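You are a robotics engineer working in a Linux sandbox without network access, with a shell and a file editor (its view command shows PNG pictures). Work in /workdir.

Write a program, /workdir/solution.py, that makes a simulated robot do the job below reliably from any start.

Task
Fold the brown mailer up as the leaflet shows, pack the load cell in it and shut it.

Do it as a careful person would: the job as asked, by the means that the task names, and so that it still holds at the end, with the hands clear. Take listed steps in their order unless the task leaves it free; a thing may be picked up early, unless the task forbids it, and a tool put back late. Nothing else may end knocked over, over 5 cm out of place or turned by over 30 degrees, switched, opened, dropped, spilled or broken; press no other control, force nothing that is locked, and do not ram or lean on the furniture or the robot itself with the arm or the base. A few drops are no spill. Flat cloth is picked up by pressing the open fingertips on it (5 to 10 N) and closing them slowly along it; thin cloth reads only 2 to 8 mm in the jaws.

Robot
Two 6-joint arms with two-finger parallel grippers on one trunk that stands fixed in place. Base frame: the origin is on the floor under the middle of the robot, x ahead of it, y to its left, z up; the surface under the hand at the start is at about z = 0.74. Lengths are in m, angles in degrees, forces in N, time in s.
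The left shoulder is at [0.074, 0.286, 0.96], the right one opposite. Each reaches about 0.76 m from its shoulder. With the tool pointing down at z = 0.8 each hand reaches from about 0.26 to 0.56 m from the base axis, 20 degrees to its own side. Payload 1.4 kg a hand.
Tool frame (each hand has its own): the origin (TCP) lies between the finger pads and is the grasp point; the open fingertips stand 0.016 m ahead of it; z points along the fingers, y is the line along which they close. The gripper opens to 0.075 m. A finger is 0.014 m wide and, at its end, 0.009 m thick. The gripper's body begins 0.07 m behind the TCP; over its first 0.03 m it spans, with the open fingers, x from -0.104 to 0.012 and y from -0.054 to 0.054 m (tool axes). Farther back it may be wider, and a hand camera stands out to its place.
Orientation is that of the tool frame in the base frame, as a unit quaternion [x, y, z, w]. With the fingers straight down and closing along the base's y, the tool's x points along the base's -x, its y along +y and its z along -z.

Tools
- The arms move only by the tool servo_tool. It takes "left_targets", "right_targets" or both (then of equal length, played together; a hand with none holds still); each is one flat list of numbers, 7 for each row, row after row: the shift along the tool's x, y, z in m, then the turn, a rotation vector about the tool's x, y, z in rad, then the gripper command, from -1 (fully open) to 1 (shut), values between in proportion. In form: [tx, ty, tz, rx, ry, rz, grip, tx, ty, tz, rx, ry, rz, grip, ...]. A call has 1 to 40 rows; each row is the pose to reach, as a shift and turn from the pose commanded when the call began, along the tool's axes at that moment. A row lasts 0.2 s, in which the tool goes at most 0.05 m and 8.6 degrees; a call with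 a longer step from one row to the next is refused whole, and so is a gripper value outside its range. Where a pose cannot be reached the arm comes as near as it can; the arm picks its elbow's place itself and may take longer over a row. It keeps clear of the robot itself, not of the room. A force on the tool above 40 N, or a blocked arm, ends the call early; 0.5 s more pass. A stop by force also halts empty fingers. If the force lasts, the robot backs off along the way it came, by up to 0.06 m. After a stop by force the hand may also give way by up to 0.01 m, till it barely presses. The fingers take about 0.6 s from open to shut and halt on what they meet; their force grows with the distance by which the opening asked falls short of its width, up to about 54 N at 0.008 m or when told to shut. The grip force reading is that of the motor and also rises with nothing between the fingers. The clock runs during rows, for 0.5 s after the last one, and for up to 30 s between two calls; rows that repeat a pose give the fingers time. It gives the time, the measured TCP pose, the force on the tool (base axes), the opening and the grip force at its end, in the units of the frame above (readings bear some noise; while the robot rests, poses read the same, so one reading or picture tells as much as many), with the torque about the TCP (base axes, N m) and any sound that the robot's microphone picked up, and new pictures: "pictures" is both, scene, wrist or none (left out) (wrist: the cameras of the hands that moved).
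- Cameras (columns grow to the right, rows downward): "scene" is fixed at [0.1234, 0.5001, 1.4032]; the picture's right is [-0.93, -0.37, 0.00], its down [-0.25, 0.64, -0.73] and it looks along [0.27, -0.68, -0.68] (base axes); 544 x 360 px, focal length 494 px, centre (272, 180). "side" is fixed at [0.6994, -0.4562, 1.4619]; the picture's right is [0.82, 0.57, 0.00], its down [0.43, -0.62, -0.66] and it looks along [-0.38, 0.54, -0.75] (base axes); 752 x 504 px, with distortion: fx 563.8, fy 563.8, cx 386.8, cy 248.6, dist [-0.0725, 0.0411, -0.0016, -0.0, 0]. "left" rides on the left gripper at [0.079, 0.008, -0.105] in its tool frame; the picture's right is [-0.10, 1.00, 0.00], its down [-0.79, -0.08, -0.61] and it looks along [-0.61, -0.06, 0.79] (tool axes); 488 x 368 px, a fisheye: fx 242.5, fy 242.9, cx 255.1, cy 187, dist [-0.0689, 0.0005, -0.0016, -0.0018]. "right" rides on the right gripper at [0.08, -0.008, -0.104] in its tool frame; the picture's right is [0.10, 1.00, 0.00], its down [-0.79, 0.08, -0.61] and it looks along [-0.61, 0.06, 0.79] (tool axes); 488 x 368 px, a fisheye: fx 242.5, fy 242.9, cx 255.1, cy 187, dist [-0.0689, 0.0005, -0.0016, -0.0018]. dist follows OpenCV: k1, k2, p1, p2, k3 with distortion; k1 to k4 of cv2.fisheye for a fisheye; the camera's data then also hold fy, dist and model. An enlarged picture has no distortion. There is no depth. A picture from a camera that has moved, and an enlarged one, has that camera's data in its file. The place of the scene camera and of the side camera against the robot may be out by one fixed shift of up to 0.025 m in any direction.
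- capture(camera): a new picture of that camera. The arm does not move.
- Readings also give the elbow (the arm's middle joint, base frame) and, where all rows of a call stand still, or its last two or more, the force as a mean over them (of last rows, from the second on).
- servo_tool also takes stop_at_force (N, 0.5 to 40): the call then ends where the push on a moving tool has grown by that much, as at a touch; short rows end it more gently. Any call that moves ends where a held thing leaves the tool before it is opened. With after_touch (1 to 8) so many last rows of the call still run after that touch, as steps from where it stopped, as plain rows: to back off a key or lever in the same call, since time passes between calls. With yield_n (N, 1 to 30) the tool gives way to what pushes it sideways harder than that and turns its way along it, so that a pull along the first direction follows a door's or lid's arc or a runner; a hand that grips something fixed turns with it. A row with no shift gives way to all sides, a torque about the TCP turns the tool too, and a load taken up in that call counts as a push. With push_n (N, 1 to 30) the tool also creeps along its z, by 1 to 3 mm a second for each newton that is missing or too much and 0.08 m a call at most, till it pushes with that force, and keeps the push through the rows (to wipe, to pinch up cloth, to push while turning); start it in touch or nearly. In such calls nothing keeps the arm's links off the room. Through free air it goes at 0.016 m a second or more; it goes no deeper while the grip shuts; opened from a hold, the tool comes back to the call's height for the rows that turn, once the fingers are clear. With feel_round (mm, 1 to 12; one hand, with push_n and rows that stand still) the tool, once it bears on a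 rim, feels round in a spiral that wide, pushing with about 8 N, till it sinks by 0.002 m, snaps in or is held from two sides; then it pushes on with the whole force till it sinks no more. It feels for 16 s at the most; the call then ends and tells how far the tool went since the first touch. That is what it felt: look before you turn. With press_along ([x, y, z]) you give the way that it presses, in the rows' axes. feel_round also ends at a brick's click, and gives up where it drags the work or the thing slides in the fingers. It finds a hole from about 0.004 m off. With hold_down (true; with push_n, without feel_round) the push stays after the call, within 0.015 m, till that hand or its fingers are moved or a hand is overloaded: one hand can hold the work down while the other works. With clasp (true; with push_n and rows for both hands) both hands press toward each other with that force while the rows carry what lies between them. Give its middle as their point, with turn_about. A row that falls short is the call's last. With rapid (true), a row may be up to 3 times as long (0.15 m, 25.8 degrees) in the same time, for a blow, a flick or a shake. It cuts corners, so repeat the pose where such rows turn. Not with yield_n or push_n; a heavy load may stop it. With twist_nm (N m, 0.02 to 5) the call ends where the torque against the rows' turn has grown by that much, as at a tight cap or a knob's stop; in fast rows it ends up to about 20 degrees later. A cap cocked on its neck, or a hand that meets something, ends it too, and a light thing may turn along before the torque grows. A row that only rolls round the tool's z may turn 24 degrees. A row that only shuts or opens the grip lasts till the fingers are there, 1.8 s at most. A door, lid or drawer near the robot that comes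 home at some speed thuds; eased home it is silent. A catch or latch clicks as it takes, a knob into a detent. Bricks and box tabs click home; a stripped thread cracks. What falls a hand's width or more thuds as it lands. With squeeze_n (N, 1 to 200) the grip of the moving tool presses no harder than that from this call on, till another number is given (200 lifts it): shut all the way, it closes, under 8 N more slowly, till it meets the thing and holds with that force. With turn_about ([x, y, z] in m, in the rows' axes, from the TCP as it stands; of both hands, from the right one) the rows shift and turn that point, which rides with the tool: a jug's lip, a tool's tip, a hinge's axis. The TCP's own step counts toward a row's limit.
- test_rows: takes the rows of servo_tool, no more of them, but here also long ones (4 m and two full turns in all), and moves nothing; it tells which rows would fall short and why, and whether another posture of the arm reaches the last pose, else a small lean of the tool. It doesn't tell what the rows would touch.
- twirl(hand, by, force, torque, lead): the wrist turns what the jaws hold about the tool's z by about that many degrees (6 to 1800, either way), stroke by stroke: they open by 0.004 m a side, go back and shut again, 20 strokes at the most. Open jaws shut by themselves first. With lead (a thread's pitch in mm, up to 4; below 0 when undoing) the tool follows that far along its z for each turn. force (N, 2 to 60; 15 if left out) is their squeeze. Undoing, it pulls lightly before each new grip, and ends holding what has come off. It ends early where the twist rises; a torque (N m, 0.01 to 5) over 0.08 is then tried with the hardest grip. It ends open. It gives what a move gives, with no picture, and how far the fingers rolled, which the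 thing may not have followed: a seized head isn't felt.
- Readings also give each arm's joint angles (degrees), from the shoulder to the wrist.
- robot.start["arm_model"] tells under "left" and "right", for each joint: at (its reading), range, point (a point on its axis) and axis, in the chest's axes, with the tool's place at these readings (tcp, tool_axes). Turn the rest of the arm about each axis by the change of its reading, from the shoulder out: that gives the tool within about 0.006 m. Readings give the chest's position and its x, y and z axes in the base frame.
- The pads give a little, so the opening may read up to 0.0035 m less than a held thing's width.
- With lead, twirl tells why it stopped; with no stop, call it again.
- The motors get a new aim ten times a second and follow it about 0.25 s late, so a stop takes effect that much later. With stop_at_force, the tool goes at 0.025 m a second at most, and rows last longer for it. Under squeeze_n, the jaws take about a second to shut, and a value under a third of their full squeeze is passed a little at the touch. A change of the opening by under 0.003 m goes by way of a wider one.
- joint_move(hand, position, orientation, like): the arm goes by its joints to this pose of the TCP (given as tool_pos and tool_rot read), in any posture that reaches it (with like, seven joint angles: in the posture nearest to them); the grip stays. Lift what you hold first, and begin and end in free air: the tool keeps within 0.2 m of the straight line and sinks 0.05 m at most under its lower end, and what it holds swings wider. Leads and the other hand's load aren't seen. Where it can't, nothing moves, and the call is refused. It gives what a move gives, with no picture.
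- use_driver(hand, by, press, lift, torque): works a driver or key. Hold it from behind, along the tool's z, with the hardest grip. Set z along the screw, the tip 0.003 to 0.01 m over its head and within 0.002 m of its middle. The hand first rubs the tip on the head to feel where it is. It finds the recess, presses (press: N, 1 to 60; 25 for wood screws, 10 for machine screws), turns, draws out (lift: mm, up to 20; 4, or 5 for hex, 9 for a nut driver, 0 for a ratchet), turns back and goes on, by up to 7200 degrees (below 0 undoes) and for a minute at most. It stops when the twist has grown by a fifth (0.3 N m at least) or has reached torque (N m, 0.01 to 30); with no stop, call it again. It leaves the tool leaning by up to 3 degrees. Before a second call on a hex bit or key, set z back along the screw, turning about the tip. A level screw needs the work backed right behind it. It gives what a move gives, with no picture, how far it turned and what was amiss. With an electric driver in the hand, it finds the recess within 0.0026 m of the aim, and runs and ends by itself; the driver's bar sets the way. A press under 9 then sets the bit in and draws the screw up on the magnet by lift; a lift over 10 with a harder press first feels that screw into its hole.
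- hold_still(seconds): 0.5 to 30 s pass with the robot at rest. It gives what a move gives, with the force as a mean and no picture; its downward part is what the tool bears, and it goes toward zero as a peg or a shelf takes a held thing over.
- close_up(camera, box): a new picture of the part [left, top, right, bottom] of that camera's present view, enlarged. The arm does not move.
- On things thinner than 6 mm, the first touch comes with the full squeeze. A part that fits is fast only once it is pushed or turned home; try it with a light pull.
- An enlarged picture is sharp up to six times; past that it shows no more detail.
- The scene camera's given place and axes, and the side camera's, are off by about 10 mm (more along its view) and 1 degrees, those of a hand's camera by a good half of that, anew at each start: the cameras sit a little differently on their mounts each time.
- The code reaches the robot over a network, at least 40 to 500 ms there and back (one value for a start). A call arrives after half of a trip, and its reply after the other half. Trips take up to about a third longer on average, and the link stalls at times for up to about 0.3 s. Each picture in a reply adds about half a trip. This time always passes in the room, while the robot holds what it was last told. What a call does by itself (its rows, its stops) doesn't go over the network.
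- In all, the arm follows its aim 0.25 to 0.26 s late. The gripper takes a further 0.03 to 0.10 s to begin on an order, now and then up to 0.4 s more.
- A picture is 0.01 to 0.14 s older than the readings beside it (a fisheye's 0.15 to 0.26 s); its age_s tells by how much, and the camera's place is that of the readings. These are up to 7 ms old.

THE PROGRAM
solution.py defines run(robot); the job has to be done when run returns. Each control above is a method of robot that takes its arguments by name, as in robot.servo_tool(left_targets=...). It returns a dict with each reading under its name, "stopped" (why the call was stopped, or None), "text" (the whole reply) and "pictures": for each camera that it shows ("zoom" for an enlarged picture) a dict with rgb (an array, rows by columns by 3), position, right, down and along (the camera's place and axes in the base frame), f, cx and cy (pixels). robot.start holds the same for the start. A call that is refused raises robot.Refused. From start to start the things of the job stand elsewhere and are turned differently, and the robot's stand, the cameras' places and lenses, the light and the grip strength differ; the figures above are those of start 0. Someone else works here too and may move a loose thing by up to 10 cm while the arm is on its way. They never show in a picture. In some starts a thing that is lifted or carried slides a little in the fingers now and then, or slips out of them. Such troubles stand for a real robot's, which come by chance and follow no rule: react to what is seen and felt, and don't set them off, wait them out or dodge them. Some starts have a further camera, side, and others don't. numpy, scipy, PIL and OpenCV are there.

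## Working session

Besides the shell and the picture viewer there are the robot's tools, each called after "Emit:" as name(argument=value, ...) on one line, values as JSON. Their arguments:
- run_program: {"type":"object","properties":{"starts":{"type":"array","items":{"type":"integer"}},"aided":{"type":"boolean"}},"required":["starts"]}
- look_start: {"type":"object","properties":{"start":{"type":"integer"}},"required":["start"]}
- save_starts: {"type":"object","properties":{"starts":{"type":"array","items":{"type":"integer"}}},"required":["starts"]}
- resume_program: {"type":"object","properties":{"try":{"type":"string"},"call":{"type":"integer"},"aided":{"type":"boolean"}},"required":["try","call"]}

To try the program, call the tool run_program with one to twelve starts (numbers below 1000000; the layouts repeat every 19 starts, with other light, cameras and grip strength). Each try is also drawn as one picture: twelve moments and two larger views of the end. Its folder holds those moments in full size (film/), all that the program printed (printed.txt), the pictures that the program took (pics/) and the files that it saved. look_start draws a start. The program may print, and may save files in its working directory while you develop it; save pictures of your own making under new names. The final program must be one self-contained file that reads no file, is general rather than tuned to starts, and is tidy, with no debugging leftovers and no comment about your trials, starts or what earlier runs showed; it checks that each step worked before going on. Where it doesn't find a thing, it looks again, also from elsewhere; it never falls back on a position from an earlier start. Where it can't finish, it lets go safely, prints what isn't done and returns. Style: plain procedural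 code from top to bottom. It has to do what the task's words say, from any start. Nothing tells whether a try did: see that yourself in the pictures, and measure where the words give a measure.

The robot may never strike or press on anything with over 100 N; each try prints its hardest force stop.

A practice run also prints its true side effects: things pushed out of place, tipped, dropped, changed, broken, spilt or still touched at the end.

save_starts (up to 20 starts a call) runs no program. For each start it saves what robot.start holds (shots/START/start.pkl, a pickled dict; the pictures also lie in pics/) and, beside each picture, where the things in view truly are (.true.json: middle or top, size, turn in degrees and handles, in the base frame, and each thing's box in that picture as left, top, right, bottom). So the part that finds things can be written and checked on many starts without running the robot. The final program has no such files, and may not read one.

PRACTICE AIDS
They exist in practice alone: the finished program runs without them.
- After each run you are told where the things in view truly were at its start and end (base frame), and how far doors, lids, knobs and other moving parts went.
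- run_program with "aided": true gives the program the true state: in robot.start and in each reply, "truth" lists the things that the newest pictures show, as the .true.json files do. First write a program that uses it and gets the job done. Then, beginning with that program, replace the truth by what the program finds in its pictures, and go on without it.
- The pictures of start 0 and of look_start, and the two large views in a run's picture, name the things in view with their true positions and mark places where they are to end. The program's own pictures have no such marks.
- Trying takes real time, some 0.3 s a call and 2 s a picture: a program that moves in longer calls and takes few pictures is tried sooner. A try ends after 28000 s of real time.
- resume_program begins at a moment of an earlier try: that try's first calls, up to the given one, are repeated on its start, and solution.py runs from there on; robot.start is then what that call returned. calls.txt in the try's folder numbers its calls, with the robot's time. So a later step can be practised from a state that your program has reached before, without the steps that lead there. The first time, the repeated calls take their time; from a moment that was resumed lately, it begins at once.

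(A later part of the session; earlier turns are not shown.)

Emit:
run_program(starts=[33,36,39,47,41,38,44,30,32,34,35,37], aided=true)

```text
start 33: the program ran to its end; ended at 1370 s after 584 calls; force stops 1, the hardest at 40 N; side effects: none; picture: runs/089_start33/film.png
truly, at the start (base frame, m): brown mailer middle [0.245, 0.207, 0.741], turned -67.0 degrees; load cell middle [0.437, -0.001, 0.758], turned -148.0 degrees; brown mailer inside top [0.249, 0.209, 0.743], turned -67.0 degrees; blue head plate middle [0.385, -0.277, 0.869], turned -90.0 degrees; rubber middle [0.385, -0.277, 0.855], turned -90.0 degrees; neck disc middle [0.385, -0.277, 0.842], turned -90.0 degrees; rubber middle [0.385, -0.277, 0.83], turned -90.0 degrees; neck disc middle [0.385, -0.277, 0.817], turned -90.0 degrees; rubber middle [0.385, -0.277, 0.805], turned -90.0 degrees; neck disc middle [0.385, -0.277, 0.792], turned -90.0 degrees; rubber middle [0.385, -0.277, 0.78], turned -90.0 degrees; brown mailer left lid wing middle [0.338, 0.334, 0.741], turned to 0.0 degrees (shut 90.0, open 0.0); brown mailer left back ear middle [0.271, 0.315, 0.741], turned to 0.0 degrees (shut 90.0, open 0.0); brown mailer lid middle [0.37, 0.261, 0.741], turned to -0.0 degrees (shut 90.0, open 0.0); brown mailer tuck flap middle [0.427, 0.286, 0.741], turned to -0.0 degrees (shut 90.0, open 0.0); scrap tray middle [0.425, -0.422, 0.752], turned -90.0 degrees
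truly, at the end (base frame, m): brown mailer middle [0.434, 0.195, 0.741], turned -95.0 degrees; load cell middle [0.437, 0.197, 0.761], turned -87.0 degrees; brown mailer inside top [0.438, 0.195, 0.743], turned -95.0 degrees; red cable nut middle [0.385, -0.277, 0.897], turned -90.0 degrees; cable bushing middle [0.385, -0.277, 0.881], turned -90.0 degrees; blue head plate middle [0.385, -0.277, 0.869], turned -90.0 degrees; rubber middle [0.385, -0.277, 0.855], turned -90.0 degrees; neck disc middle [0.385, -0.277, 0.842], turned -90.0 degrees; rubber middle [0.385, -0.277, 0.83], turned -90.0 degrees; neck disc middle [0.385, -0.277, 0.817], turned -90.0 degrees; rubber middle [0.385, -0.277, 0.805], turned -90.0 degrees; neck disc middle [0.385, -0.277, 0.792], turned -90.0 degrees; rubber middle [0.385, -0.277, 0.78], turned -90.0 degrees; brown mailer left wall top middle [0.441, 0.265, 0.791], turned to 79.8 degrees (shut 90.0, open 0.0); brown mailer left outer wall middle [0.441, 0.269, 0.766], turned to 89.5 degrees (shut 90.0, open 0.0); brown mailer left inner wall middle [0.44, 0.262, 0.768], turned to 99.3 degrees (shut 90.0, open 0.0)
truly, parts that move: brown mailer left lid wing turns from 90 (shut) to 0 (open) degrees: 0 at the start, 0 to 172 on the way, 96 at the end; brown mailer left back ear turns from 90 (shut) to 0 (open) degrees: 0 at the start, -1.3 to 158.1 on the way, 89.3 at the end; brown mailer lid turns from 90 (shut) to 0 (open) degrees: -0 at the start, -4.2 to 103.3 on the way, 95.6 at the end; brown mailer tuck flap turns from 90 (shut) to 0 (open) degrees: -0 at the start, -0.9 to 121.8 on the way, 83.3 at the end; brown mailer left wall top turns from 90 (shut) to 0 (open) degrees: -0 at the start, -0 to 97.2 on the way, 79.8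 at the end; brown mailer left outer wall turns from 90 (shut) to 0 (open) degrees: -0 at the start, -0 to 90.5 on the way, 89.5 at the end; brown mailer left inner wall turns from 90 (shut) to 0 (open) degrees: -0 at the start, -0 to 109.7 on the way, 99.3 at the end; brown mailer back wall turns from 90 (shut) to 0 (open) degrees: -0 at the start, -1.2 to 135.4 on the way, 87.5 at the end

start 36: the program ran to its end; ended at 918 s after 450 calls; force stops 1, the hardest at 40 N; side effects: none; picture: runs/089_start36/film.png
truly, at the start (base frame, m): brown mailer middle [0.492, 0.187, 0.741], turned 132.0 degrees; load cell middle [0.59, -0.086, 0.758], turned -166.0 degrees; brown mailer inside top [0.489, 0.184, 0.743], turned 132.0 degrees; red cable nut middle [0.485, -0.277, 0.897], turned -90.0 degrees; cable bushing middle [0.485, -0.277, 0.881], turned -90.0 degrees; blue head plate middle [0.485, -0.277, 0.869], turned -90.0 degrees; rubber middle [0.485, -0.277, 0.855], turned -90.0 degrees; neck disc middle [0.485, -0.277, 0.842], turned -90.0 degrees; brown mailer right back ear middle [0.383, 0.209, 0.741], turned to 0.0 degrees (shut 90.0, open 0.0); rubber middle [0.485, -0.277, 0.83], turned -90.0 degrees; brown mailer right lid wing middle [0.338, 0.156, 0.741], turned to 0.0 degrees (shut 90.0, open 0.0); brown mailer right inner wall middle [0.39, 0.301, 0.741], turned to -0.0 degrees (shut 90.0, open 0.0); brown mailer right wall top middle [0.408, 0.281, 0.741], turned to -0.0 degrees (shut 90.0, open 0.0); neck disc middle [0.485, -0.277, 0.817], turned -90.0 degrees; brown mailer right outer wall middle [0.426, 0.26, 0.741], turned to -0.0 degrees (shut 90.0, open 0.0); rubber middle [0.485, -0.277, 0.805], turned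 -90.0 degrees
truly, at the end (base frame, m): brown mailer middle [0.413, 0.202, 0.741], turned -94.0 degrees; load cell middle [0.419, 0.204, 0.761], turned -109.0 degrees; brown mailer inside top [0.417, 0.202, 0.743], turned -94.0 degrees; red cable nut middle [0.485, -0.277, 0.897], turned -90.0 degrees; cable bushing middle [0.485, -0.277, 0.881], turned -90.0 degrees; blue head plate middle [0.485, -0.277, 0.869], turned -90.0 degrees; brown mailer left wall top middle [0.418, 0.272, 0.791], turned to 79.9 degrees (shut 90.0, open 0.0); rubber middle [0.485, -0.277, 0.855], turned -90.0 degrees; neck disc middle [0.485, -0.277, 0.842], turned -90.0 degrees; brown mailer left front ear middle [0.392, 0.274, 0.765], turned to 89.3 degrees (shut 90.0, open 0.0); rubber middle [0.485, -0.277, 0.83], turned -90.0 degrees; brown mailer left outer wall middle [0.418, 0.276, 0.766], turned to 89.5 degrees (shut 90.0, open 0.0); brown mailer left lid wing middle [0.418, 0.262, 0.771], turned to 99.0 degrees (shut 90.0, open 0.0); brown mailer left inner wall middle [0.418, 0.269, 0.768], turned to 99.1 degrees (shut 90.0, open 0.0); neck disc middle [0.485, -0.277, 0.817], turned -90.0 degrees; brown mailer lid middle [0.413, 0.202, 0.788], turned to 91.7 degrees (shut 90.0, open 0.0)
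truly, parts that move: brown mailer right back ear turns from 90 (shut) to 0 (open) degrees: 0 at the start, -1.2 to 159.4 on the way, 89.3 at the end; brown mailer right lid wing turns from 90 (shut) to 0 (open) degrees: 0 at the start, -0.1 to 172 on the way, 103.4 at the end; brown mailer right inner wall turns from 90 (shut) to 0 (open) degrees: -0 at the start, -0 to 102.8 on the way, 96.9 at the end; brown mailer right wall top turns from 90 (shut) to 0 (open) degrees: -0 at the start, -0.1 to 95 on the way, 82.2 at the end; brown mailer right outer wall turns from 90 (shut) to 0 (open) degrees: -0 at the start, -0 to 90.6 on the way, 89.5 at the end; brown mailer back wall turns from 90 (shut) to 0 (open) degrees: -0 at the start, -0.2 to 135.3 on the way, 91.5 at the end; brown mailer front wall turns from 90 (shut) to 0 (open) degrees: 0 at the start, 0 to 115.9 on the way, 88.9 at the end; brown mailer right front ear turns from 90 (shut) to 0 (open) degrees: -0 at the start, -0 to 137.5 on the way, 89.3 at the end

start 39: the program ran to its end; ended at 1039 s after 507 calls; force stops 1, the hardest at 40 N; side effects: none; picture: runs/089_start39/film.png
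truly, at the start (base frame, m): brown mailer middle [0.427, 0.062, 0.741], turned 29.0 degrees; load cell middle [0.379, -0.207, 0.758], turned -39.0 degrees; brown mailer inside top [0.425, 0.066, 0.743], turned 29.0 degrees; brown mailer left lid wing middle [0.292, 0.143, 0.741], turned to 0.0 degrees (shut 90.0, open 0.0); brown mailer left back ear middle [0.317, 0.078, 0.741], turned to 0.0 degrees (shut 90.0, open 0.0); brown mailer lid middle [0.361, 0.181, 0.741], turned to -0.0 degrees (shut 90.0, open 0.0); brown mailer back wall middle [0.393, 0.122, 0.741], turned to -0.0 degrees (shut 90.0, open 0.0); brown mailer tuck flap middle [0.331, 0.236, 0.741], turned to -0.0 degrees (shut 90.0, open 0.0); brown mailer left outer wall middle [0.341, 0.015, 0.741], turned to -0.0 degrees (shut 90.0, open 0.0); brown mailer left front ear middle [0.381, -0.039, 0.741], turned to -0.0 degrees (shut 90.0, open 0.0); brown mailer left wall top middle [0.316, 0.002, 0.741], turned to -0.0 degrees (shut 90.0, open 0.0); brown mailer left inner wall middle [0.293, -0.012, 0.741], turned to -0.0 degrees (shut 90.0, open 0.0); brown mailer right lid wing middle [0.431, 0.219, 0.741], turned to 0.0 degrees (shut 90.0, open 0.0); brown mailer right back ear middle [0.472, 0.164, 0.741], turned to 0.0 degrees (shut 90.0, open 0.0); cracked rubber middle [0.515, -0.287, 0.748], turned -90.0 degrees; brown mailer front wall middle [0.459, 0.003, 0.741], turned to 0.0 degrees (shut 90.0, open 0.0)
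truly, at the end (base frame, m): brown mailer middle [0.439, 0.066, 0.741], turned -94.0 degrees; load cell middle [0.449, 0.071, 0.761], turned -6.0 degrees; brown mailer inside top [0.443, 0.066, 0.743], turned -94.0 degrees; red cable nut middle [0.485, -0.427, 0.897], turned -90.0 degrees; cable bushing middle [0.485, -0.427, 0.881], turned -90.0 degrees; blue head plate middle [0.485, -0.427, 0.869], turned -90.0 degrees; rubber middle [0.485, -0.427, 0.855], turned -90.0 degrees; neck disc middle [0.485, -0.427, 0.842], turned -90.0 degrees; rubber middle [0.485, -0.427, 0.83], turned -90.0 degrees; neck disc middle [0.485, -0.427, 0.817], turned -90.0 degrees; rubber middle [0.485, -0.427, 0.805], turned -90.0 degrees; neck disc middle [0.485, -0.427, 0.792], turned -90.0 degrees; rubber middle [0.485, -0.427, 0.78], turned -90.0 degrees; brown mailer left wall top middle [0.444, 0.136, 0.791], turned to 79.4 degrees (shut 90.0, open 0.0); brown mailer left front ear middle [0.418, 0.138, 0.765], turned to 89.3 degrees (shut 90.0, open 0.0); cracked rubber middle [0.515, -0.287, 0.748], turned -90.0 degrees
truly, parts that move: brown mailer left lid wing turns from 90 (shut) to 0 (open) degrees: 0 at the start, 0 to 172 on the way, 98.6 at the end; brown mailer left back ear turns from 90 (shut) to 0 (open) degrees: 0 at the start, -2.5 to 156.5 on the way, 89.3 at the end; brown mailer lid turns from 90 (shut) to 0 (open) degrees: -0 at the start, -1.2 to 91.7 on the way, 91.7 at the end; brown mailer back wall turns from 90 (shut) to 0 (open) degrees: -0 at the start, -0 to 136.4 on the way, 91.5 at the end; brown mailer tuck flap turns from 90 (shut) to 0 (open) degrees: -0 at the start, -0 to 121 on the way, 87.8 at the end; brown mailer left outer wall turns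 from 90 (shut) to 0 (open) degrees: -0 at the start, -0 to 90.5 on the way, 89.5 at the end; brown mailer left front ear turns from 90 (shut) to 0 (open) degrees: -0 at the start, -0 to 137.5 on the way, 89.3 at the end; brown mailer left wall top turns from 90 (shut) to 0 (open) degrees: -0 at the start, -0 to 93.9 on the way, 79.4 at the end

start 47: the program ran to its end; ended at 1092 s after 475 calls; force stops 0; side effects: none; picture: runs/089_start47/film.png
truly, at the start (base frame, m): brown mailer middle [0.247, 0.026, 0.741], turned -53.0 degrees; load cell middle [0.415, -0.17, 0.758], turned 161.0 degrees; brown mailer inside top [0.25, 0.028, 0.743], turned -53.0 degrees; brown mailer back wall middle [0.302, 0.067, 0.741], turned to -0.0 degrees (shut 90.0, open 0.0); brown mailer lid middle [0.356, 0.107, 0.741], turned to -0.0 degrees (shut 90.0, open 0.0); brown mailer left lid wing middle [0.309, 0.171, 0.741], turned to 0.0 degrees (shut 90.0, open 0.0); brown mailer left back ear middle [0.248, 0.137, 0.741], turned to 0.0 degrees (shut 90.0, open 0.0); brown mailer tuck flap middle [0.406, 0.145, 0.741], turned to -0.0 degrees (shut 90.0, open 0.0); brown mailer right inner wall middle [0.338, -0.097, 0.741], turned to -0.0 degrees (shut 90.0, open 0.0); brown mailer right lid wing middle [0.403, 0.044, 0.741], turned to 0.0 degrees (shut 90.0, open 0.0); brown mailer right back ear middle [0.353, -0.005, 0.741], turned to 0.0 degrees (shut 90.0, open 0.0); brown mailer left outer wall middle [0.188, 0.105, 0.741], turned to -0.0 degrees (shut 90.0, open 0.0); brown mailer right wall top middle [0.322, -0.075, 0.741], turned to -0.0 degrees (shut 90.0, open 0.0); brown mailer left wall top middle [0.172, 0.127, 0.741], turned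 to -0.0 degrees (shut 90.0, open 0.0); cracked rubber middle [0.415, -0.337, 0.748], turned -90.0 degrees; brown mailer right front ear middle [0.246, -0.085, 0.741], turned to -0.0 degrees (shut 90.0, open 0.0)
truly, at the end (base frame, m): brown mailer middle [0.438, 0.037, 0.741], turned -101.0 degrees; load cell middle [0.443, 0.035, 0.761], turned 129.0 degrees; brown mailer inside top [0.442, 0.037, 0.743], turned -101.0 degrees; red cable nut middle [0.385, -0.477, 0.897], turned -90.0 degrees; cable bushing middle [0.385, -0.477, 0.881], turned -90.0 degrees; blue head plate middle [0.385, -0.477, 0.869], turned -90.0 degrees; rubber middle [0.385, -0.477, 0.855], turned -90.0 degrees; neck disc middle [0.385, -0.477, 0.842], turned -90.0 degrees; rubber middle [0.385, -0.477, 0.83], turned -90.0 degrees; neck disc middle [0.385, -0.477, 0.817], turned -90.0 degrees; rubber middle [0.385, -0.477, 0.805], turned -90.0 degrees; neck disc middle [0.385, -0.477, 0.792], turned -90.0 degrees; rubber middle [0.385, -0.477, 0.78], turned -90.0 degrees; cracked rubber middle [0.415, -0.337, 0.748], turned -90.0 degrees; brown mailer left wall top middle [0.452, 0.106, 0.791], turned to 79.4 degrees (shut 90.0, open 0.0); brown mailer left outer wall middle [0.453, 0.109, 0.766], turned to 89.5 degrees (shut 90.0, open 0.0)
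truly, parts that move: brown mailer back wall turns from 90 (shut) to 0 (open) degrees: -0 at the start, -0 to 136.1 on the way, 91.5 at the end; brown mailer lid turns from 90 (shut) to 0 (open) degrees: -0 at the start, -1.4 to 91.7 on the way, 91.7 at the end; brown mailer left lid wing turns from 90 (shut) to 0 (open) degrees: 0 at the start, 0 to 172 on the way, 98.7 at the end; brown mailer left back ear turns from 90 (shut) to 0 (open) degrees: 0 at the start, -2.1 to 156.2 on the way, 89.3 at the end; brown mailer tuck flap turns from 90 (shut) to 0 (open) degrees: -0 at the start, -0 to 113.4 on the way, 87.7 at the end; brown mailer right inner wall turns from 90 (shut) to 0 (open) degrees: -0 at the start, -0 to 110.1 on the way, 98.1 at the end; brown mailer right lid wing turns from 90 (shut) to 0 (open) degrees: 0 at the start, -0.3 to 172 on the way, 103.3 at the end; brown mailer right back ear turns from 90 (shut) to 0 (open) degrees: 0 at the start, -2.1 to 155.8 on the way, 89.3 at the end

start 41: the program ran to its end; ended at 901 s after 475 calls; force stops 1, the hardest at 40 N; side effects: none; picture: runs/089_start41/film.png
truly, at the start (base frame, m): brown mailer middle [0.433, 0.135, 0.741], turned -142.0 degrees; load cell middle [0.408, -0.113, 0.758], turned 3.0 degrees; brown mailer inside top [0.435, 0.132, 0.743], turned -142.0 degrees; red cable nut middle [0.435, -0.377, 0.897], turned -90.0 degrees; cable bushing middle [0.435, -0.377, 0.881], turned -90.0 degrees; blue head plate middle [0.435, -0.377, 0.869], turned -90.0 degrees; rubber middle [0.435, -0.377, 0.855], turned -90.0 degrees; neck disc middle [0.435, -0.377, 0.842], turned -90.0 degrees; rubber middle [0.435, -0.377, 0.83], turned -90.0 degrees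; neck disc middle [0.435, -0.377, 0.817], turned -90.0 degrees; rubber middle [0.435, -0.377, 0.805], turned -90.0 degrees; neck disc middle [0.435, -0.377, 0.792], turned -90.0 degrees; rubber middle [0.435, -0.377, 0.78], turned -90.0 degrees; brown mailer front wall middle [0.391, 0.188, 0.741], turned to 0.0 degrees (shut 90.0, open 0.0); brown mailer right front ear middle [0.322, 0.132, 0.741], turned to -0.0 degrees (shut 90.0, open 0.0); brown mailer right outer wall middle [0.356, 0.074, 0.741], turned to -0.0 degrees (shut 90.0, open 0.0)
truly, at the end (base frame, m): brown mailer middle [0.421, 0.105, 0.741], turned -98.0 degrees; load cell middle [0.424, 0.111, 0.761], turned 23.0 degrees; brown mailer inside top [0.425, 0.104, 0.743], turned -98.0 degrees; red cable nut middle [0.435, -0.377, 0.897], turned -90.0 degrees; cable bushing middle [0.435, -0.377, 0.881], turned -90.0 degrees; blue head plate middle [0.435, -0.377, 0.869], turned -90.0 degrees; rubber middle [0.435, -0.377, 0.855], turned -90.0 degrees; neck disc middle [0.435, -0.377, 0.842], turned -90.0 degrees; rubber middle [0.435, -0.377, 0.83], turned -90.0 degrees; neck disc middle [0.435, -0.377, 0.817], turned -90.0 degrees; rubber middle [0.435, -0.377, 0.805], turned -90.0 degrees; neck disc middle [0.435, -0.377, 0.792], turned -90.0 degrees; rubber middle [0.435, -0.377, 0.78], turned -90.0 degrees; cracked rubber middle [0.465, -0.237, 0.748], turned -90.0 degrees; brown mailer left wall top middle [0.431, 0.174, 0.791], turned to 78.7 degrees (shut 90.0, open 0.0); brown mailer left front ear middle [0.406, 0.178, 0.765], turned to 89.3 degrees (shut 90.0, open 0.0)
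truly, parts that move: brown mailer front wall turns from 90 (shut) to 0 (open) degrees: 0 at the start, 0 to 95 on the way, 88.8 at the end; brown mailer right front ear turns from 90 (shut) to 0 (open) degrees: -0 at the start, -0 to 137.6 on the way, 89.3 at the end; brown mailer right outer wall turns from 90 (shut) to 0 (open) degrees: -0 at the start, -0 to 90.5 on the way, 89.5 at the end; brown mailer left front ear turns from 90 (shut) to 0 (open) degrees: -0 at the start, -0 to 140.2 on the way, 89.3 at the end; brown mailer left outer wall turns from 90 (shut) to 0 (open) degrees: -0 at the start, -0 to 90.6 on the way, 89.5 at the end; brown mailer back wall turns from 90 (shut) to 0 (open) degrees: -0 at the start, -0 to 136.1 on the way, 91.6 at the end; brown mailer left back ear turns from 90 (shut) to 0 (open) degrees: 0 at the start, -2.1 to 156 on the way, 89.3 at the end; brown mailer left wall top turns from 90 (shut) to 0 (open) degrees: -0 at the start, -0 to 95.9 on the way, 78.7 at the end

start 38: the program ran to its end; ended at 1122 s after 471 calls; force stops 0; side effects: none; picture: runs/089_start38/film.png
truly, at the start (base frame, m): brown mailer middle [0.294, -0.034, 0.741], turned -102.0 degrees; load cell middle [0.368, -0.214, 0.758], turned 69.0 degrees; brown mailer inside top [0.298, -0.035, 0.743], turned -102.0 degrees; red cable nut middle [0.385, -0.477, 0.897], turned -90.0 degrees; cable bushing middle [0.385, -0.477, 0.881], turned -90.0 degrees; blue head plate middle [0.385, -0.477, 0.869], turned -90.0 degrees; rubber middle [0.385, -0.477, 0.855], turned -90.0 degrees; neck disc middle [0.385, -0.477, 0.842], turned -90.0 degrees; brown mailer left front ear middle [0.247, 0.067, 0.741], turned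 to -0.0 degrees (shut 90.0, open 0.0); brown mailer left outer wall middle [0.315, 0.062, 0.741], turned to -0.0 degrees (shut 90.0, open 0.0); cracked rubber middle [0.415, -0.337, 0.748], turned -90.0 degrees; rubber middle [0.385, -0.477, 0.83], turned -90.0 degrees; brown mailer left wall top middle [0.321, 0.089, 0.741], turned to -0.0 degrees (shut 90.0, open 0.0); neck disc middle [0.385, -0.477, 0.817], turned -90.0 degrees; brown mailer front wall middle [0.227, -0.019, 0.741], turned to 0.0 degrees (shut 90.0, open 0.0); brown mailer left inner wall middle [0.326, 0.116, 0.741], turned to -0.0 degrees (shut 90.0, open 0.0)
truly, at the end (base frame, m): brown mailer middle [0.421, 0.041, 0.741], turned -98.0 degrees; load cell middle [0.564, -0.24, 0.758], turned 140.0 degrees; brown mailer inside top [0.424, 0.04, 0.743], turned -98.0 degrees; red cable nut middle [0.385, -0.477, 0.897], turned -90.0 degrees; cable bushing middle [0.385, -0.477, 0.881], turned -90.0 degrees; blue head plate middle [0.385, -0.477, 0.869], turned -90.0 degrees; rubber middle [0.385, -0.477, 0.855], turned -90.0 degrees; neck disc middle [0.385, -0.477, 0.842], turned -90.0 degrees; rubber middle [0.385, -0.477, 0.83], turned -90.0 degrees; neck disc middle [0.385, -0.477, 0.817], turned -90.0 degrees; rubber middle [0.385, -0.477, 0.805], turned -90.0 degrees; neck disc middle [0.385, -0.477, 0.792], turned -90.0 degrees; rubber middle [0.385, -0.477, 0.78], turned -90.0 degrees; cracked rubber middle [0.415, -0.337, 0.748], turned -90.0 degrees; brown mailer left inner wall middle [0.437, 0.159, 0.779], turned to 75.1 degrees (shut 90.0, open 0.0); brown mailer left front ear middle [0.387, 0.118, 0.771], turned to 82.2 degrees (shut 90.0, open 0.0)
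truly, parts that move: brown mailer left front ear turns from 90 (shut) to 0 (open) degrees: -0 at the start, -0 to 150.4 on the way, 82.2 at the end; brown mailer left outer wall turns from 90 (shut) to 0 (open) degrees: -0 at the start, -0.3 to 90.5 on the way, 12.9 at the end; brown mailer left wall top turns from 90 (shut) to 0 (open) degrees: -0 at the start, -5.8 to 94.8 on the way, 20.6 at the end; brown mailer front wall turns from 90 (shut) to 0 (open) degrees: 0 at the start, 0 to 97.4 on the way, 50.9 at the end; brown mailer left inner wall turns from 90 (shut) to 0 (open) degrees: -0 at the start, -0 to 128.3 on the way, 75.1 at the end; brown mailer right inner wall turns from 90 (shut) to 0 (open) degrees: -0 at the start, -0 to 12.1 on the way, 0.8 at the end; brown mailer right wall top turns from 90 (shut) to 0 (open) degrees: -0 at the start, -0 to 17.4 on the way, 4.1 at the end; brown mailer back wall turns from 90 (shut) to 0 (open) degrees: -0 at the start, -0 to 135.6 on the way, 78.5 at the end

start 44: the program ran to its end; ended at 1143 s after 498 calls; force stops 0; side effects: none; picture: runs/089_start44/film.png
truly, at the start (base frame, m): brown mailer middle [0.283, 0.232, 0.741], turned -118.0 degrees; load cell middle [0.393, -0.057, 0.758], turned 55.0 degrees; brown mailer inside top [0.286, 0.23, 0.743], turned -118.0 degrees; brown mailer right inner wall middle [0.211, 0.097, 0.741], turned to -0.0 degrees (shut 90.0, open 0.0); brown mailer right back ear middle [0.3, 0.123, 0.741], turned to 0.0 degrees (shut 90.0, open 0.0); brown mailer right wall top middle [0.224, 0.121, 0.741], turned to -0.0 degrees (shut 90.0, open 0.0); brown mailer right outer wall middle [0.237, 0.146, 0.741], turned to -0.0 degrees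 (shut 90.0, open 0.0); brown mailer right lid wing middle [0.365, 0.099, 0.741], turned to 0.0 degrees (shut 90.0, open 0.0); brown mailer left front ear middle [0.265, 0.342, 0.741], turned to -0.0 degrees (shut 90.0, open 0.0); brown mailer front wall middle [0.223, 0.264, 0.741], turned to 0.0 degrees (shut 90.0, open 0.0); brown mailer left outer wall middle [0.329, 0.319, 0.741], turned to -0.0 degrees (shut 90.0, open 0.0); brown mailer left wall top middle [0.342, 0.343, 0.741], turned to -0.0 degrees (shut 90.0, open 0.0); brown mailer right front ear middle [0.182, 0.185, 0.741], turned to -0.0 degrees (shut 90.0, open 0.0); brown mailer left inner wall middle [0.354, 0.367, 0.741], turned to -0.0 degrees (shut 90.0, open 0.0); brown mailer back wall middle [0.343, 0.2, 0.741], turned to -0.0 degrees (shut 90.0, open 0.0); brown mailer lid middle [0.402, 0.169, 0.741], turned to -0.0 degrees (shut 90.0, open 0.0)
truly, at the end (base frame, m): brown mailer middle [0.412, 0.169, 0.741], turned -99.0 degrees; load cell middle [0.414, 0.171, 0.761], turned 53.0 degrees; brown mailer inside top [0.416, 0.168, 0.743], turned -99.0 degrees; red cable nut middle [0.385, -0.327, 0.897], turned -90.0 degrees; cable bushing middle [0.385, -0.327, 0.881], turned -90.0 degrees; blue head plate middle [0.385, -0.327, 0.869], turned -90.0 degrees; rubber middle [0.385, -0.327, 0.855], turned -90.0 degrees; neck disc middle [0.385, -0.327, 0.842], turned -90.0 degrees; rubber middle [0.385, -0.327, 0.83], turned -90.0 degrees; neck disc middle [0.385, -0.327, 0.817], turned -90.0 degrees; rubber middle [0.385, -0.327, 0.805], turned -90.0 degrees; neck disc middle [0.385, -0.327, 0.792], turned -90.0 degrees; rubber middle [0.385, -0.327, 0.78], turned -90.0 degrees; brown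 mailer left wall top middle [0.422, 0.238, 0.791], turned to 79.8 degrees (shut 90.0, open 0.0); brown mailer left front ear middle [0.397, 0.242, 0.765], turned to 89.3 degrees (shut 90.0, open 0.0); brown mailer left outer wall middle [0.423, 0.241, 0.766], turned to 89.5 degrees (shut 90.0, open 0.0)
truly, parts that move: brown mailer right inner wall turns from 90 (shut) to 0 (open) degrees: -0 at the start, -0 to 99.2 on the way, 98.2 at the end; brown mailer right back ear turns from 90 (shut) to 0 (open) degrees: 0 at the start, -16.8 to 152.8 on the way, 89.3 at the end; brown mailer right wall top turns from 90 (shut) to 0 (open) degrees: -0 at the start, -0 to 98.3 on the way, 80.9 at the end; brown mailer right outer wall turns from 90 (shut) to 0 (open) degrees: -0 at the start, -0 to 90.5 on the way, 89.5 at the end; brown mailer right lid wing turns from 90 (shut) to 0 (open) degrees: 0 at the start, -0.1 to 172 on the way, 103.3 at the end; brown mailer left front ear turns from 90 (shut) to 0 (open) degrees: -0 at the start, -0 to 137 on the way, 89.3 at the end; brown mailer front wall turns from 90 (shut) to 0 (open) degrees: 0 at the start, 0 to 118.6 on the way, 88.9 at the end; brown mailer left outer wall turns from 90 (shut) to 0 (open) degrees: -0 at the start, -0 to 90.5 on the way, 89.5 at the end

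start 30: the program ran to its end; ended at 953 s after 441 calls; force stops 0; side effects: none; picture: runs/089_start30/film.png
truly, at the start (base frame, m): brown mailer middle [0.316, 0.095, 0.741], turned 161.0 degrees; load cell middle [0.406, -0.132, 0.758], turned 93.0 degrees; brown mailer inside top [0.315, 0.091, 0.743], turned 161.0 degrees; red cable nut middle [0.385, -0.427, 0.897], turned -90.0 degrees; cable bushing middle [0.385, -0.427, 0.881], turned -90.0 degrees; blue head plate middle [0.385, -0.427, 0.869], turned -90.0 degrees; rubber middle [0.385, -0.427, 0.855], turned -90.0 degrees; neck disc middle [0.385, -0.427, 0.842], turned -90.0 degrees; rubber middle [0.385, -0.427, 0.83], turned -90.0 degrees; neck disc middle [0.385, -0.427, 0.817], turned -90.0 degrees; rubber middle [0.385, -0.427, 0.805], turned -90.0 degrees; neck disc middle [0.385, -0.427, 0.792], turned -90.0 degrees; rubber middle [0.385, -0.427, 0.78], turned -90.0 degrees; brown mailer right front ear middle [0.254, 0.187, 0.741], turned to -0.0 degrees (shut 90.0, open 0.0); brown mailer front wall middle [0.338, 0.159, 0.741], turned to 0.0 degrees (shut 90.0, open 0.0); brown mailer right outer wall middle [0.223, 0.127, 0.741], turned to -0.0 degrees (shut 90.0, open 0.0)
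truly, at the end (base frame, m): brown mailer middle [0.439, 0.082, 0.741], turned -104.0 degrees; load cell middle [0.496, -0.184, 0.758], turned 82.0 degrees; brown mailer inside top [0.443, 0.081, 0.743], turned -104.0 degrees; red cable nut middle [0.385, -0.427, 0.897], turned -90.0 degrees; cable bushing middle [0.385, -0.427, 0.881], turned -90.0 degrees; blue head plate middle [0.385, -0.427, 0.869], turned -90.0 degrees; rubber middle [0.385, -0.427, 0.855], turned -90.0 degrees; neck disc middle [0.385, -0.427, 0.842], turned -90.0 degrees; rubber middle [0.385, -0.427, 0.83], turned -90.0 degrees; neck disc middle [0.385, -0.427, 0.817], turned -90.0 degrees; rubber middle [0.385, -0.427, 0.805], turned -90.0 degrees; neck disc middle [0.385, -0.427, 0.792], turned -90.0 degrees; rubber middle [0.385, -0.427, 0.78], turned -90.0 degrees; cracked rubber middle [0.415, -0.287, 0.748], turned -90.0 degrees; brown mailer left front ear middle [0.429, 0.157, 0.767], turned to 89.3 degrees (shut 90.0, open 0.0); brown mailer left wall top middle [0.457, 0.15, 0.791], turned to 79.9 degrees (shut 90.0, open 0.0)
truly, parts that move: brown mailer right front ear turns from 90 (shut) to 0 (open) degrees: -0 at the start, -0 to 137.8 on the way, 75.1 at the end; brown mailer front wall turns from 90 (shut) to 0 (open) degrees: 0 at the start, 0 to 118.9 on the way, 82.9 at the end; brown mailer right outer wall turns from 90 (shut) to 0 (open) degrees: -0 at the start, -0 to 89.5 on the way, 32.9 at the end; brown mailer back wall turns from 90 (shut) to 0 (open) degrees: -0 at the start, -0 to 135 on the way, 91.5 at the end; brown mailer right wall top turns from 90 (shut) to 0 (open) degrees: -0 at the start, -7.9 to 98.4 on the way, 17.3 at the end; brown mailer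 left front ear turns from 90 (shut) to 0 (open) degrees: -0 at the start, -0 to 138.1 on the way, 89.3 at the end; brown mailer right back ear turns from 90 (shut) to 0 (open) degrees: 0 at the start, -1 to 157 on the way, 92.7 at the end; brown mailer left outer wall turns from 90 (shut) to 0 (open) degrees: -0 at the start, -0 to 90.5 on the way, 89.5 at the end

start 32: the program ran to its end; ended at 1330 s after 598 calls; force stops 0; side effects: none; picture: runs/089_start32/film.png
truly, at the start (base frame, m): brown mailer middle [0.402, 0.144, 0.741], turned 158.0 degrees; load cell middle [0.577, -0.107, 0.758], turned 45.0 degrees; brown mailer inside top [0.401, 0.141, 0.743], turned 158.0 degrees; brown mailer right front ear middle [0.345, 0.24, 0.741], turned to -0.0 degrees (shut 90.0, open 0.0); brown mailer right outer wall middle [0.311, 0.181, 0.741], turned to -0.0 degrees (shut 90.0, open 0.0); brown mailer right wall top middle [0.285, 0.192, 0.741], turned to -0.0 degrees (shut 90.0, open 0.0); brown mailer right inner wall middle [0.26, 0.202, 0.741], turned to -0.0 degrees (shut 90.0, open 0.0); red cable nut middle [0.485, -0.327, 0.897], turned -90.0 degrees; cable bushing middle [0.485, -0.327, 0.881], turned -90.0 degrees; brown mailer front wall middle [0.428, 0.207, 0.741], turned to 0.0 degrees (shut 90.0, open 0.0); blue head plate middle [0.485, -0.327, 0.869], turned -90.0 degrees; brown mailer right back ear middle [0.295, 0.116, 0.741], turned to 0.0 degrees (shut 90.0, open 0.0); rubber middle [0.485, -0.327, 0.855], turned -90.0 degrees; neck disc middle [0.485, -0.327, 0.842], turned -90.0 degrees; rubber middle [0.485, -0.327, 0.83], turned -90.0 degrees; brown mailer back wall middle [0.376, 0.081, 0.741],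 turned to -0.0 degrees (shut 90.0, open 0.0)
truly, at the end (base frame, m): brown mailer middle [0.461, 0.164, 0.741], turned -92.0 degrees; load cell middle [0.462, 0.169, 0.761], turned 68.0 degrees; brown mailer inside top [0.465, 0.164, 0.743], turned -92.0 degrees; red cable nut middle [0.485, -0.327, 0.897], turned -90.0 degrees; cable bushing middle [0.485, -0.327, 0.881], turned -90.0 degrees; blue head plate middle [0.485, -0.327, 0.869], turned -90.0 degrees; rubber middle [0.485, -0.327, 0.855], turned -90.0 degrees; neck disc middle [0.485, -0.327, 0.842], turned -90.0 degrees; rubber middle [0.485, -0.327, 0.83], turned -90.0 degrees; neck disc middle [0.485, -0.327, 0.817], turned -90.0 degrees; rubber middle [0.485, -0.327, 0.805], turned -90.0 degrees; brown mailer left wall top middle [0.464, 0.237, 0.793], turned to 42.5 degrees (shut 90.0, open 0.0); neck disc middle [0.485, -0.327, 0.792], turned -90.0 degrees; brown mailer left front ear middle [0.438, 0.235, 0.765], turned to 89.0 degrees (shut 90.0, open 0.0); rubber middle [0.485, -0.327, 0.78], turned -90.0 degrees; brown mailer left inner wall middle [0.463, 0.222, 0.776], turned to 107.8 degrees (shut 90.0, open 0.0)
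truly, parts that move: brown mailer right front ear turns from 90 (shut) to 0 (open) degrees: -0 at the start, -0 to 137.3 on the way, 89.3 at the end; brown mailer right outer wall turns from 90 (shut) to 0 (open) degrees: -0 at the start, -0 to 90.5 on the way, 89.5 at the end; brown mailer right wall top turns from 90 (shut) to 0 (open) degrees: -0 at the start, -0 to 83.9 on the way, 79.3 at the end; brown mailer right inner wall turns from 90 (shut) to 0 (open) degrees: -0 at the start, -0 to 108 on the way, 99.7 at the end; brown mailer front wall turns from 90 (shut) to 0 (open) degrees: 0 at the start, 0 to 117.3 on the way, 88.9 at the end; brown mailer right back ear turns from 90 (shut) to 0 (open) degrees: 0 at the start, -2.2 to 156.7 on the way, 89.3 at the end; brown mailer back wall turns from 90 (shut) to 0 (open) degrees: -0 at the start, -0.1 to 136.1 on the way, 91.5 at the end; brown mailer left outer wall turns from 90 (shut) to 0 (open) degrees: -0 at the start, -0 to 90.6 on the way, 87 at the end

start 34: the program ran to its end; ended at 1497 s after 787 calls; force stops 1, the hardest at 40 N; side effects: none; picture: runs/089_start34/film.png
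truly, at the start (base frame, m): brown mailer middle [0.331, 0.099, 0.741], turned -65.0 degrees; load cell middle [0.564, 0.011, 0.758], turned -112.0 degrees; brown mailer inside top [0.335, 0.101, 0.743], turned -65.0 degrees; brown mailer left inner wall middle [0.267, 0.238, 0.741], turned to -0.0 degrees (shut 90.0, open 0.0); brown mailer left wall top middle [0.278, 0.214, 0.741], turned to -0.0 degrees (shut 90.0, open 0.0); brown mailer left back ear middle [0.355, 0.208, 0.741], turned to 0.0 degrees (shut 90.0, open 0.0); brown mailer left outer wall middle [0.29, 0.188, 0.741], turned to -0.0 degrees (shut 90.0, open 0.0); brown mailer left lid wing middle [0.421, 0.228, 0.741], turned to 0.0 degrees (shut 90.0, open 0.0); brown mailer left front ear middle [0.233, 0.152, 0.741], turned to -0.0 degrees (shut 90.0, open 0.0); brown mailer back wall middle [0.393, 0.128, 0.741], turned to -0.0 degrees (shut 90.0, open 0.0); brown mailer lid middle [0.454, 0.156, 0.741], turned to -0.0 degrees (shut 90.0, open 0.0); brown mailer front wall middle [0.269, 0.071, 0.741], turned to 0.0 degrees (shut 90.0, open 0.0); brown mailer right front ear middle [0.307, -0.009, 0.741], turned to -0.0 degrees (shut 90.0, open 0.0); brown mailer tuck flap middle [0.511, 0.182, 0.741], turned to -0.0 degrees (shut 90.0, open 0.0); brown mailer right wall top middle [0.384, -0.015, 0.741], turned to -0.0 degrees (shut 90.0, open 0.0); brown mailer right inner wall middle [0.395, -0.04, 0.741], turned to -0.0 degrees (shut 90.0, open 0.0)
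truly, at the end (base frame, m): brown mailer middle [0.433, 0.176, 0.741], turned -68.0 degrees; load cell middle [0.462, 0.147, 0.761], turned -121.0 degrees; brown mailer inside top [0.437, 0.177, 0.743], turned -68.0 degrees; brown mailer tuck flap middle [0.432, 0.175, 0.879], turned to -10.2 degrees (shut 90.0, open 0.0); brown mailer lid middle [0.461, 0.187, 0.825], turned to 45.6 degrees (shut 90.0, open 0.0); brown mailer left lid wing middle [0.424, 0.24, 0.815], turned to 84.7 degrees (shut 90.0, open 0.0); brown mailer right lid wing middle [0.47, 0.128, 0.815], turned to 103.4 degrees (shut 90.0, open 0.0); brown mailer left wall top middle [0.407, 0.241, 0.791], turned to 78.5 degrees (shut 90.0, open 0.0); brown mailer right wall top middle [0.46, 0.111, 0.791], turned to 78.4 degrees (shut 90.0, open 0.0); brown mailer left inner wall middle [0.408, 0.237, 0.768], turned to 100.5 degrees (shut 90.0, open 0.0); brown mailer left front ear middle [0.378, 0.229, 0.768], turned to 89.2 degrees (shut 90.0, open 0.0); brown mailer left outer wall middle [0.405, 0.244, 0.766], turned to 89.3 degrees (shut 90.0, open 0.0); brown mailer front wall middle [0.388, 0.157, 0.765], turned to 77.1 degrees (shut 90.0, open 0.0); brown mailer left back ear middle [0.435, 0.252, 0.768], turned to 89.2 degrees (shut 90.0, open 0.0); brown mailer back wall middle [0.479, 0.194, 0.766], turned to 78.3 degrees (shut 90.0, open 0.0); brown mailer right inner wall middle [0.459, 0.114, 0.768], turned to 100.6 degrees (shut 90.0, open 0.0)
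truly, parts that move: brown mailer left inner wall turns from 90 (shut) to 0 (open) degrees: -0 at the start, -0 to 107.6 on the way, 100.5 at the end; brown mailer left wall top turns from 90 (shut) to 0 (open) degrees: -0 at the start, -0 to 97.4 on the way, 78.5 at the end; brown mailer left back ear turns from 90 (shut) to 0 (open) degrees: 0 at the start, -3.3 to 161.4 on the way, 89.2 at the end; brown mailer left outer wall turns from 90 (shut) to 0 (open) degrees: -0 at the start, -0 to 90.5 on the way, 89.3 at the end; brown mailer left lid wing turns from 90 (shut) to 0 (open) degrees: 0 at the start, 0 to 172 on the way, 84.7 at the end; brown mailer left front ear turns from 90 (shut) to 0 (open) degrees: -0 at the start, -0 to 136.9 on the way, 89.2 at the end; brown mailer back wall turns from 90 (shut) to 0 (open) degrees: -0 at the start, -0 to 137 on the way, 78.3 at the end; brown mailer lid turns from 90 (shut) to 0 (open) degrees: -0 at the start, -7.2 to 107.2 on the way, 45.6 at the end

start 35: the program ran to its end; ended at 853 s after 453 calls; force stops 0; side effects: none; picture: runs/089_start35/film.png
truly, at the start (base frame, m): brown mailer middle [0.356, 0.103, 0.741], turned -56.0 degrees; load cell middle [0.463, -0.094, 0.758], turned 109.0 degrees; brown mailer inside top [0.359, 0.105, 0.743], turned -56.0 degrees; red cable nut middle [0.435, -0.377, 0.897], turned -90.0 degrees; cable bushing middle [0.435, -0.377, 0.881], turned -90.0 degrees; blue head plate middle [0.435, -0.377, 0.869], turned -90.0 degrees; brown mailer left back ear middle [0.363, 0.213, 0.741], turned to 0.0 degrees (shut 90.0, open 0.0); rubber middle [0.435, -0.377, 0.855], turned -90.0 degrees; brown mailer left outer wall middle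 [0.302, 0.184, 0.741], turned to -0.0 degrees (shut 90.0, open 0.0); brown mailer left wall top middle [0.286, 0.207, 0.741], turned to -0.0 degrees (shut 90.0, open 0.0); brown mailer left inner wall middle [0.271, 0.23, 0.741], turned to -0.0 degrees (shut 90.0, open 0.0); neck disc middle [0.435, -0.377, 0.842], turned -90.0 degrees; brown mailer left lid wing middle [0.425, 0.244, 0.741], turned to 0.0 degrees (shut 90.0, open 0.0); rubber middle [0.435, -0.377, 0.83], turned -90.0 degrees; brown mailer back wall middle [0.413, 0.141, 0.741], turned to -0.0 degrees (shut 90.0, open 0.0); brown mailer left front ear middle [0.251, 0.139, 0.741], turned to -0.0 degrees (shut 90.0, open 0.0)
truly, at the end (base frame, m): brown mailer middle [0.433, 0.125, 0.741], turned -90.0 degrees; load cell middle [0.432, 0.127, 0.761], turned 108.0 degrees; brown mailer inside top [0.437, 0.125, 0.743], turned -90.0 degrees; red cable nut middle [0.435, -0.377, 0.897], turned -90.0 degrees; cable bushing middle [0.435, -0.377, 0.881], turned -90.0 degrees; blue head plate middle [0.435, -0.377, 0.869], turned -90.0 degrees; rubber middle [0.435, -0.377, 0.855], turned -90.0 degrees; neck disc middle [0.435, -0.377, 0.842], turned -90.0 degrees; rubber middle [0.435, -0.377, 0.83], turned -90.0 degrees; neck disc middle [0.435, -0.377, 0.817], turned -90.0 degrees; rubber middle [0.435, -0.377, 0.805], turned -90.0 degrees; neck disc middle [0.435, -0.377, 0.792], turned -90.0 degrees; brown mailer left wall top middle [0.433, 0.195, 0.791], turned to 80.3 degrees (shut 90.0, open 0.0); brown mailer left front ear middle [0.407, 0.195, 0.765], turned to 89.3 degrees (shut 90.0, open 0.0); brown mailer left outer wall middle [0.433, 0.198, 0.766], turned to 89.5 degrees (shut 90.0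, open 0.0); brown mailer left inner wall middle [0.433, 0.191, 0.768], turned to 98.7 degrees (shut 90.0, open 0.0)
truly, parts that move: brown mailer left back ear turns from 90 (shut) to 0 (open) degrees: 0 at the start, -1.4 to 156.6 on the way, 89.3 at the end; brown mailer left outer wall turns from 90 (shut) to 0 (open) degrees: -0 at the start, -0 to 90.5 on the way, 89.5 at the end; brown mailer left wall top turns from 90 (shut) to 0 (open) degrees: -0 at the start, -0.1 to 96.8 on the way, 80.3 at the end; brown mailer left inner wall turns from 90 (shut) to 0 (open) degrees: -0 at the start, -0.1 to 108.9 on the way, 98.7 at the end; brown mailer left lid wing turns from 90 (shut) to 0 (open) degrees: 0 at the start, 0 to 172 on the way, 96.1 at the end; brown mailer back wall turns from 90 (shut) to 0 (open) degrees: -0 at the start, -0 to 135.4 on the way, 91.5 at the end; brown mailer left front ear turns from 90 (shut) to 0 (open) degrees: -0 at the start, -0 to 136.7 on the way, 89.3 at the end; brown mailer lid turns from 90 (shut) to 0 (open) degrees: -0 at the start, -3.8 to 91.7 on the way, 91.7 at the end

start 37: the program ran to its end; ended at 1030 s after 536 calls; force stops 2, the hardest at 40 N; side effects: none; picture: runs/089_start37/film.png
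truly, at the start (base frame, m): brown mailer middle [0.419, 0.126, 0.741], turned -120.0 degrees; load cell middle [0.665, -0.032, 0.758], turned 155.0 degrees; brown mailer inside top [0.423, 0.124, 0.743], turned -120.0 degrees; brown mailer right inner wall middle [0.342, -0.006, 0.741], turned to -0.0 degrees (shut 90.0, open 0.0); brown mailer right wall top middle [0.356, 0.017, 0.741], turned to -0.0 degrees (shut 90.0, open 0.0); brown mailer front wall middle [0.361, 0.16, 0.741], turned to 0.0 degrees (shut 90.0, open 0.0); brown mailer left front ear middle [0.406, 0.236, 0.741], turned to -0.0 degrees (shut 90.0, open 0.0); brown mailer right outer wall middle [0.37, 0.041, 0.741], turned to -0.0 degrees (shut 90.0, open 0.0); brown mailer right back ear middle [0.433, 0.015, 0.741], turned to 0.0 degrees (shut 90.0, open 0.0); brown mailer right front ear middle [0.317, 0.083, 0.741], turned to -0.0 degrees (shut 90.0, open 0.0); brown mailer left outer wall middle [0.469, 0.21, 0.741], turned to -0.0 degrees (shut 90.0, open 0.0); brown mailer left wall top middle [0.483, 0.234, 0.741], turned to -0.0 degrees (shut 90.0, open 0.0); brown mailer right lid wing middle [0.496, -0.011, 0.741], turned to 0.0 degrees (shut 90.0, open 0.0); brown mailer left inner wall middle [0.496, 0.258, 0.741], turned to -0.0 degrees (shut 90.0, open 0.0); brown mailer back wall middle [0.479, 0.091, 0.741], turned to -0.0 degrees (shut 90.0, open 0.0); brown mailer left back ear middle [0.522, 0.168, 0.741], turned to 0.0 degrees (shut 90.0, open 0.0)
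truly, at the end (base frame, m): brown mailer middle [0.434, 0.158, 0.741], turned -90.0 degrees; load cell middle [0.438, 0.158, 0.761], turned 132.0 degrees; brown mailer inside top [0.438, 0.158, 0.743], turned -90.0 degrees; red cable nut middle [0.535, -0.327, 0.897], turned -90.0 degrees; cable bushing middle [0.535, -0.327, 0.881], turned -90.0 degrees; blue head plate middle [0.535, -0.327, 0.869], turned -90.0 degrees; rubber middle [0.535, -0.327, 0.855], turned -90.0 degrees; neck disc middle [0.535, -0.327, 0.842], turned -90.0 degrees; rubber middle [0.535, -0.327, 0.83], turned -90.0 degrees; brown mailer left wall top middle [0.434, 0.228, 0.791], turned to 79.9 degrees (shut 90.0, open 0.0); neck disc middle [0.535, -0.327, 0.817], turned -90.0 degrees; brown mailer left front ear middle [0.408, 0.228, 0.765], turned to 89.3 degrees (shut 90.0, open 0.0); rubber middle [0.535, -0.327, 0.805], turned -90.0 degrees; brown mailer left outer wall middle [0.434, 0.232, 0.766], turned to 89.5 degrees (shut 90.0, open 0.0); brown mailer left inner wall middle [0.434, 0.225, 0.768], turned to 99.2 degrees (shut 90.0, open 0.0); brown mailer left lid wing middle [0.435, 0.218, 0.771], turned to 96.2 degrees (shut 90.0, open 0.0)
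truly, parts that move: brown mailer right inner wall turns from 90 (shut) to 0 (open) degrees: -0 at the start, -0 to 111.3 on the way, 98.4 at the end; brown mailer right wall top turns from 90 (shut) to 0 (open) degrees: -0 at the start, -0 to 97.2 on the way, 80.6 at the end; brown mailer front wall turns from 90 (shut) to 0 (open) degrees: 0 at the start, 0 to 114.5 on the way, 88.9 at the end; brown mailer left front ear turns from 90 (shut) to 0 (open) degrees: -0 at the start, -0 to 154.6 on the way, 89.3 at the end; brown mailer right outer wall turns from 90 (shut) to 0 (open) degrees: -0 at the start, -0 to 90.5 on the way, 89.5 at the end; brown mailer right back ear turns from 90 (shut) to 0 (open) degrees: 0 at the start, -1.8 to 158.2 on the way, 89.3 at the end; brown mailer right front ear turns from 90 (shut) to 0 (open) degrees: -0 at the start, -0.1 to 137.5 on the way, 89.3 at the end; brown mailer left outer wall turns from 90 (shut) to 0 (open) degrees: -0 at the start, -0 to 90.5 on the way, 89.5 at the end
```

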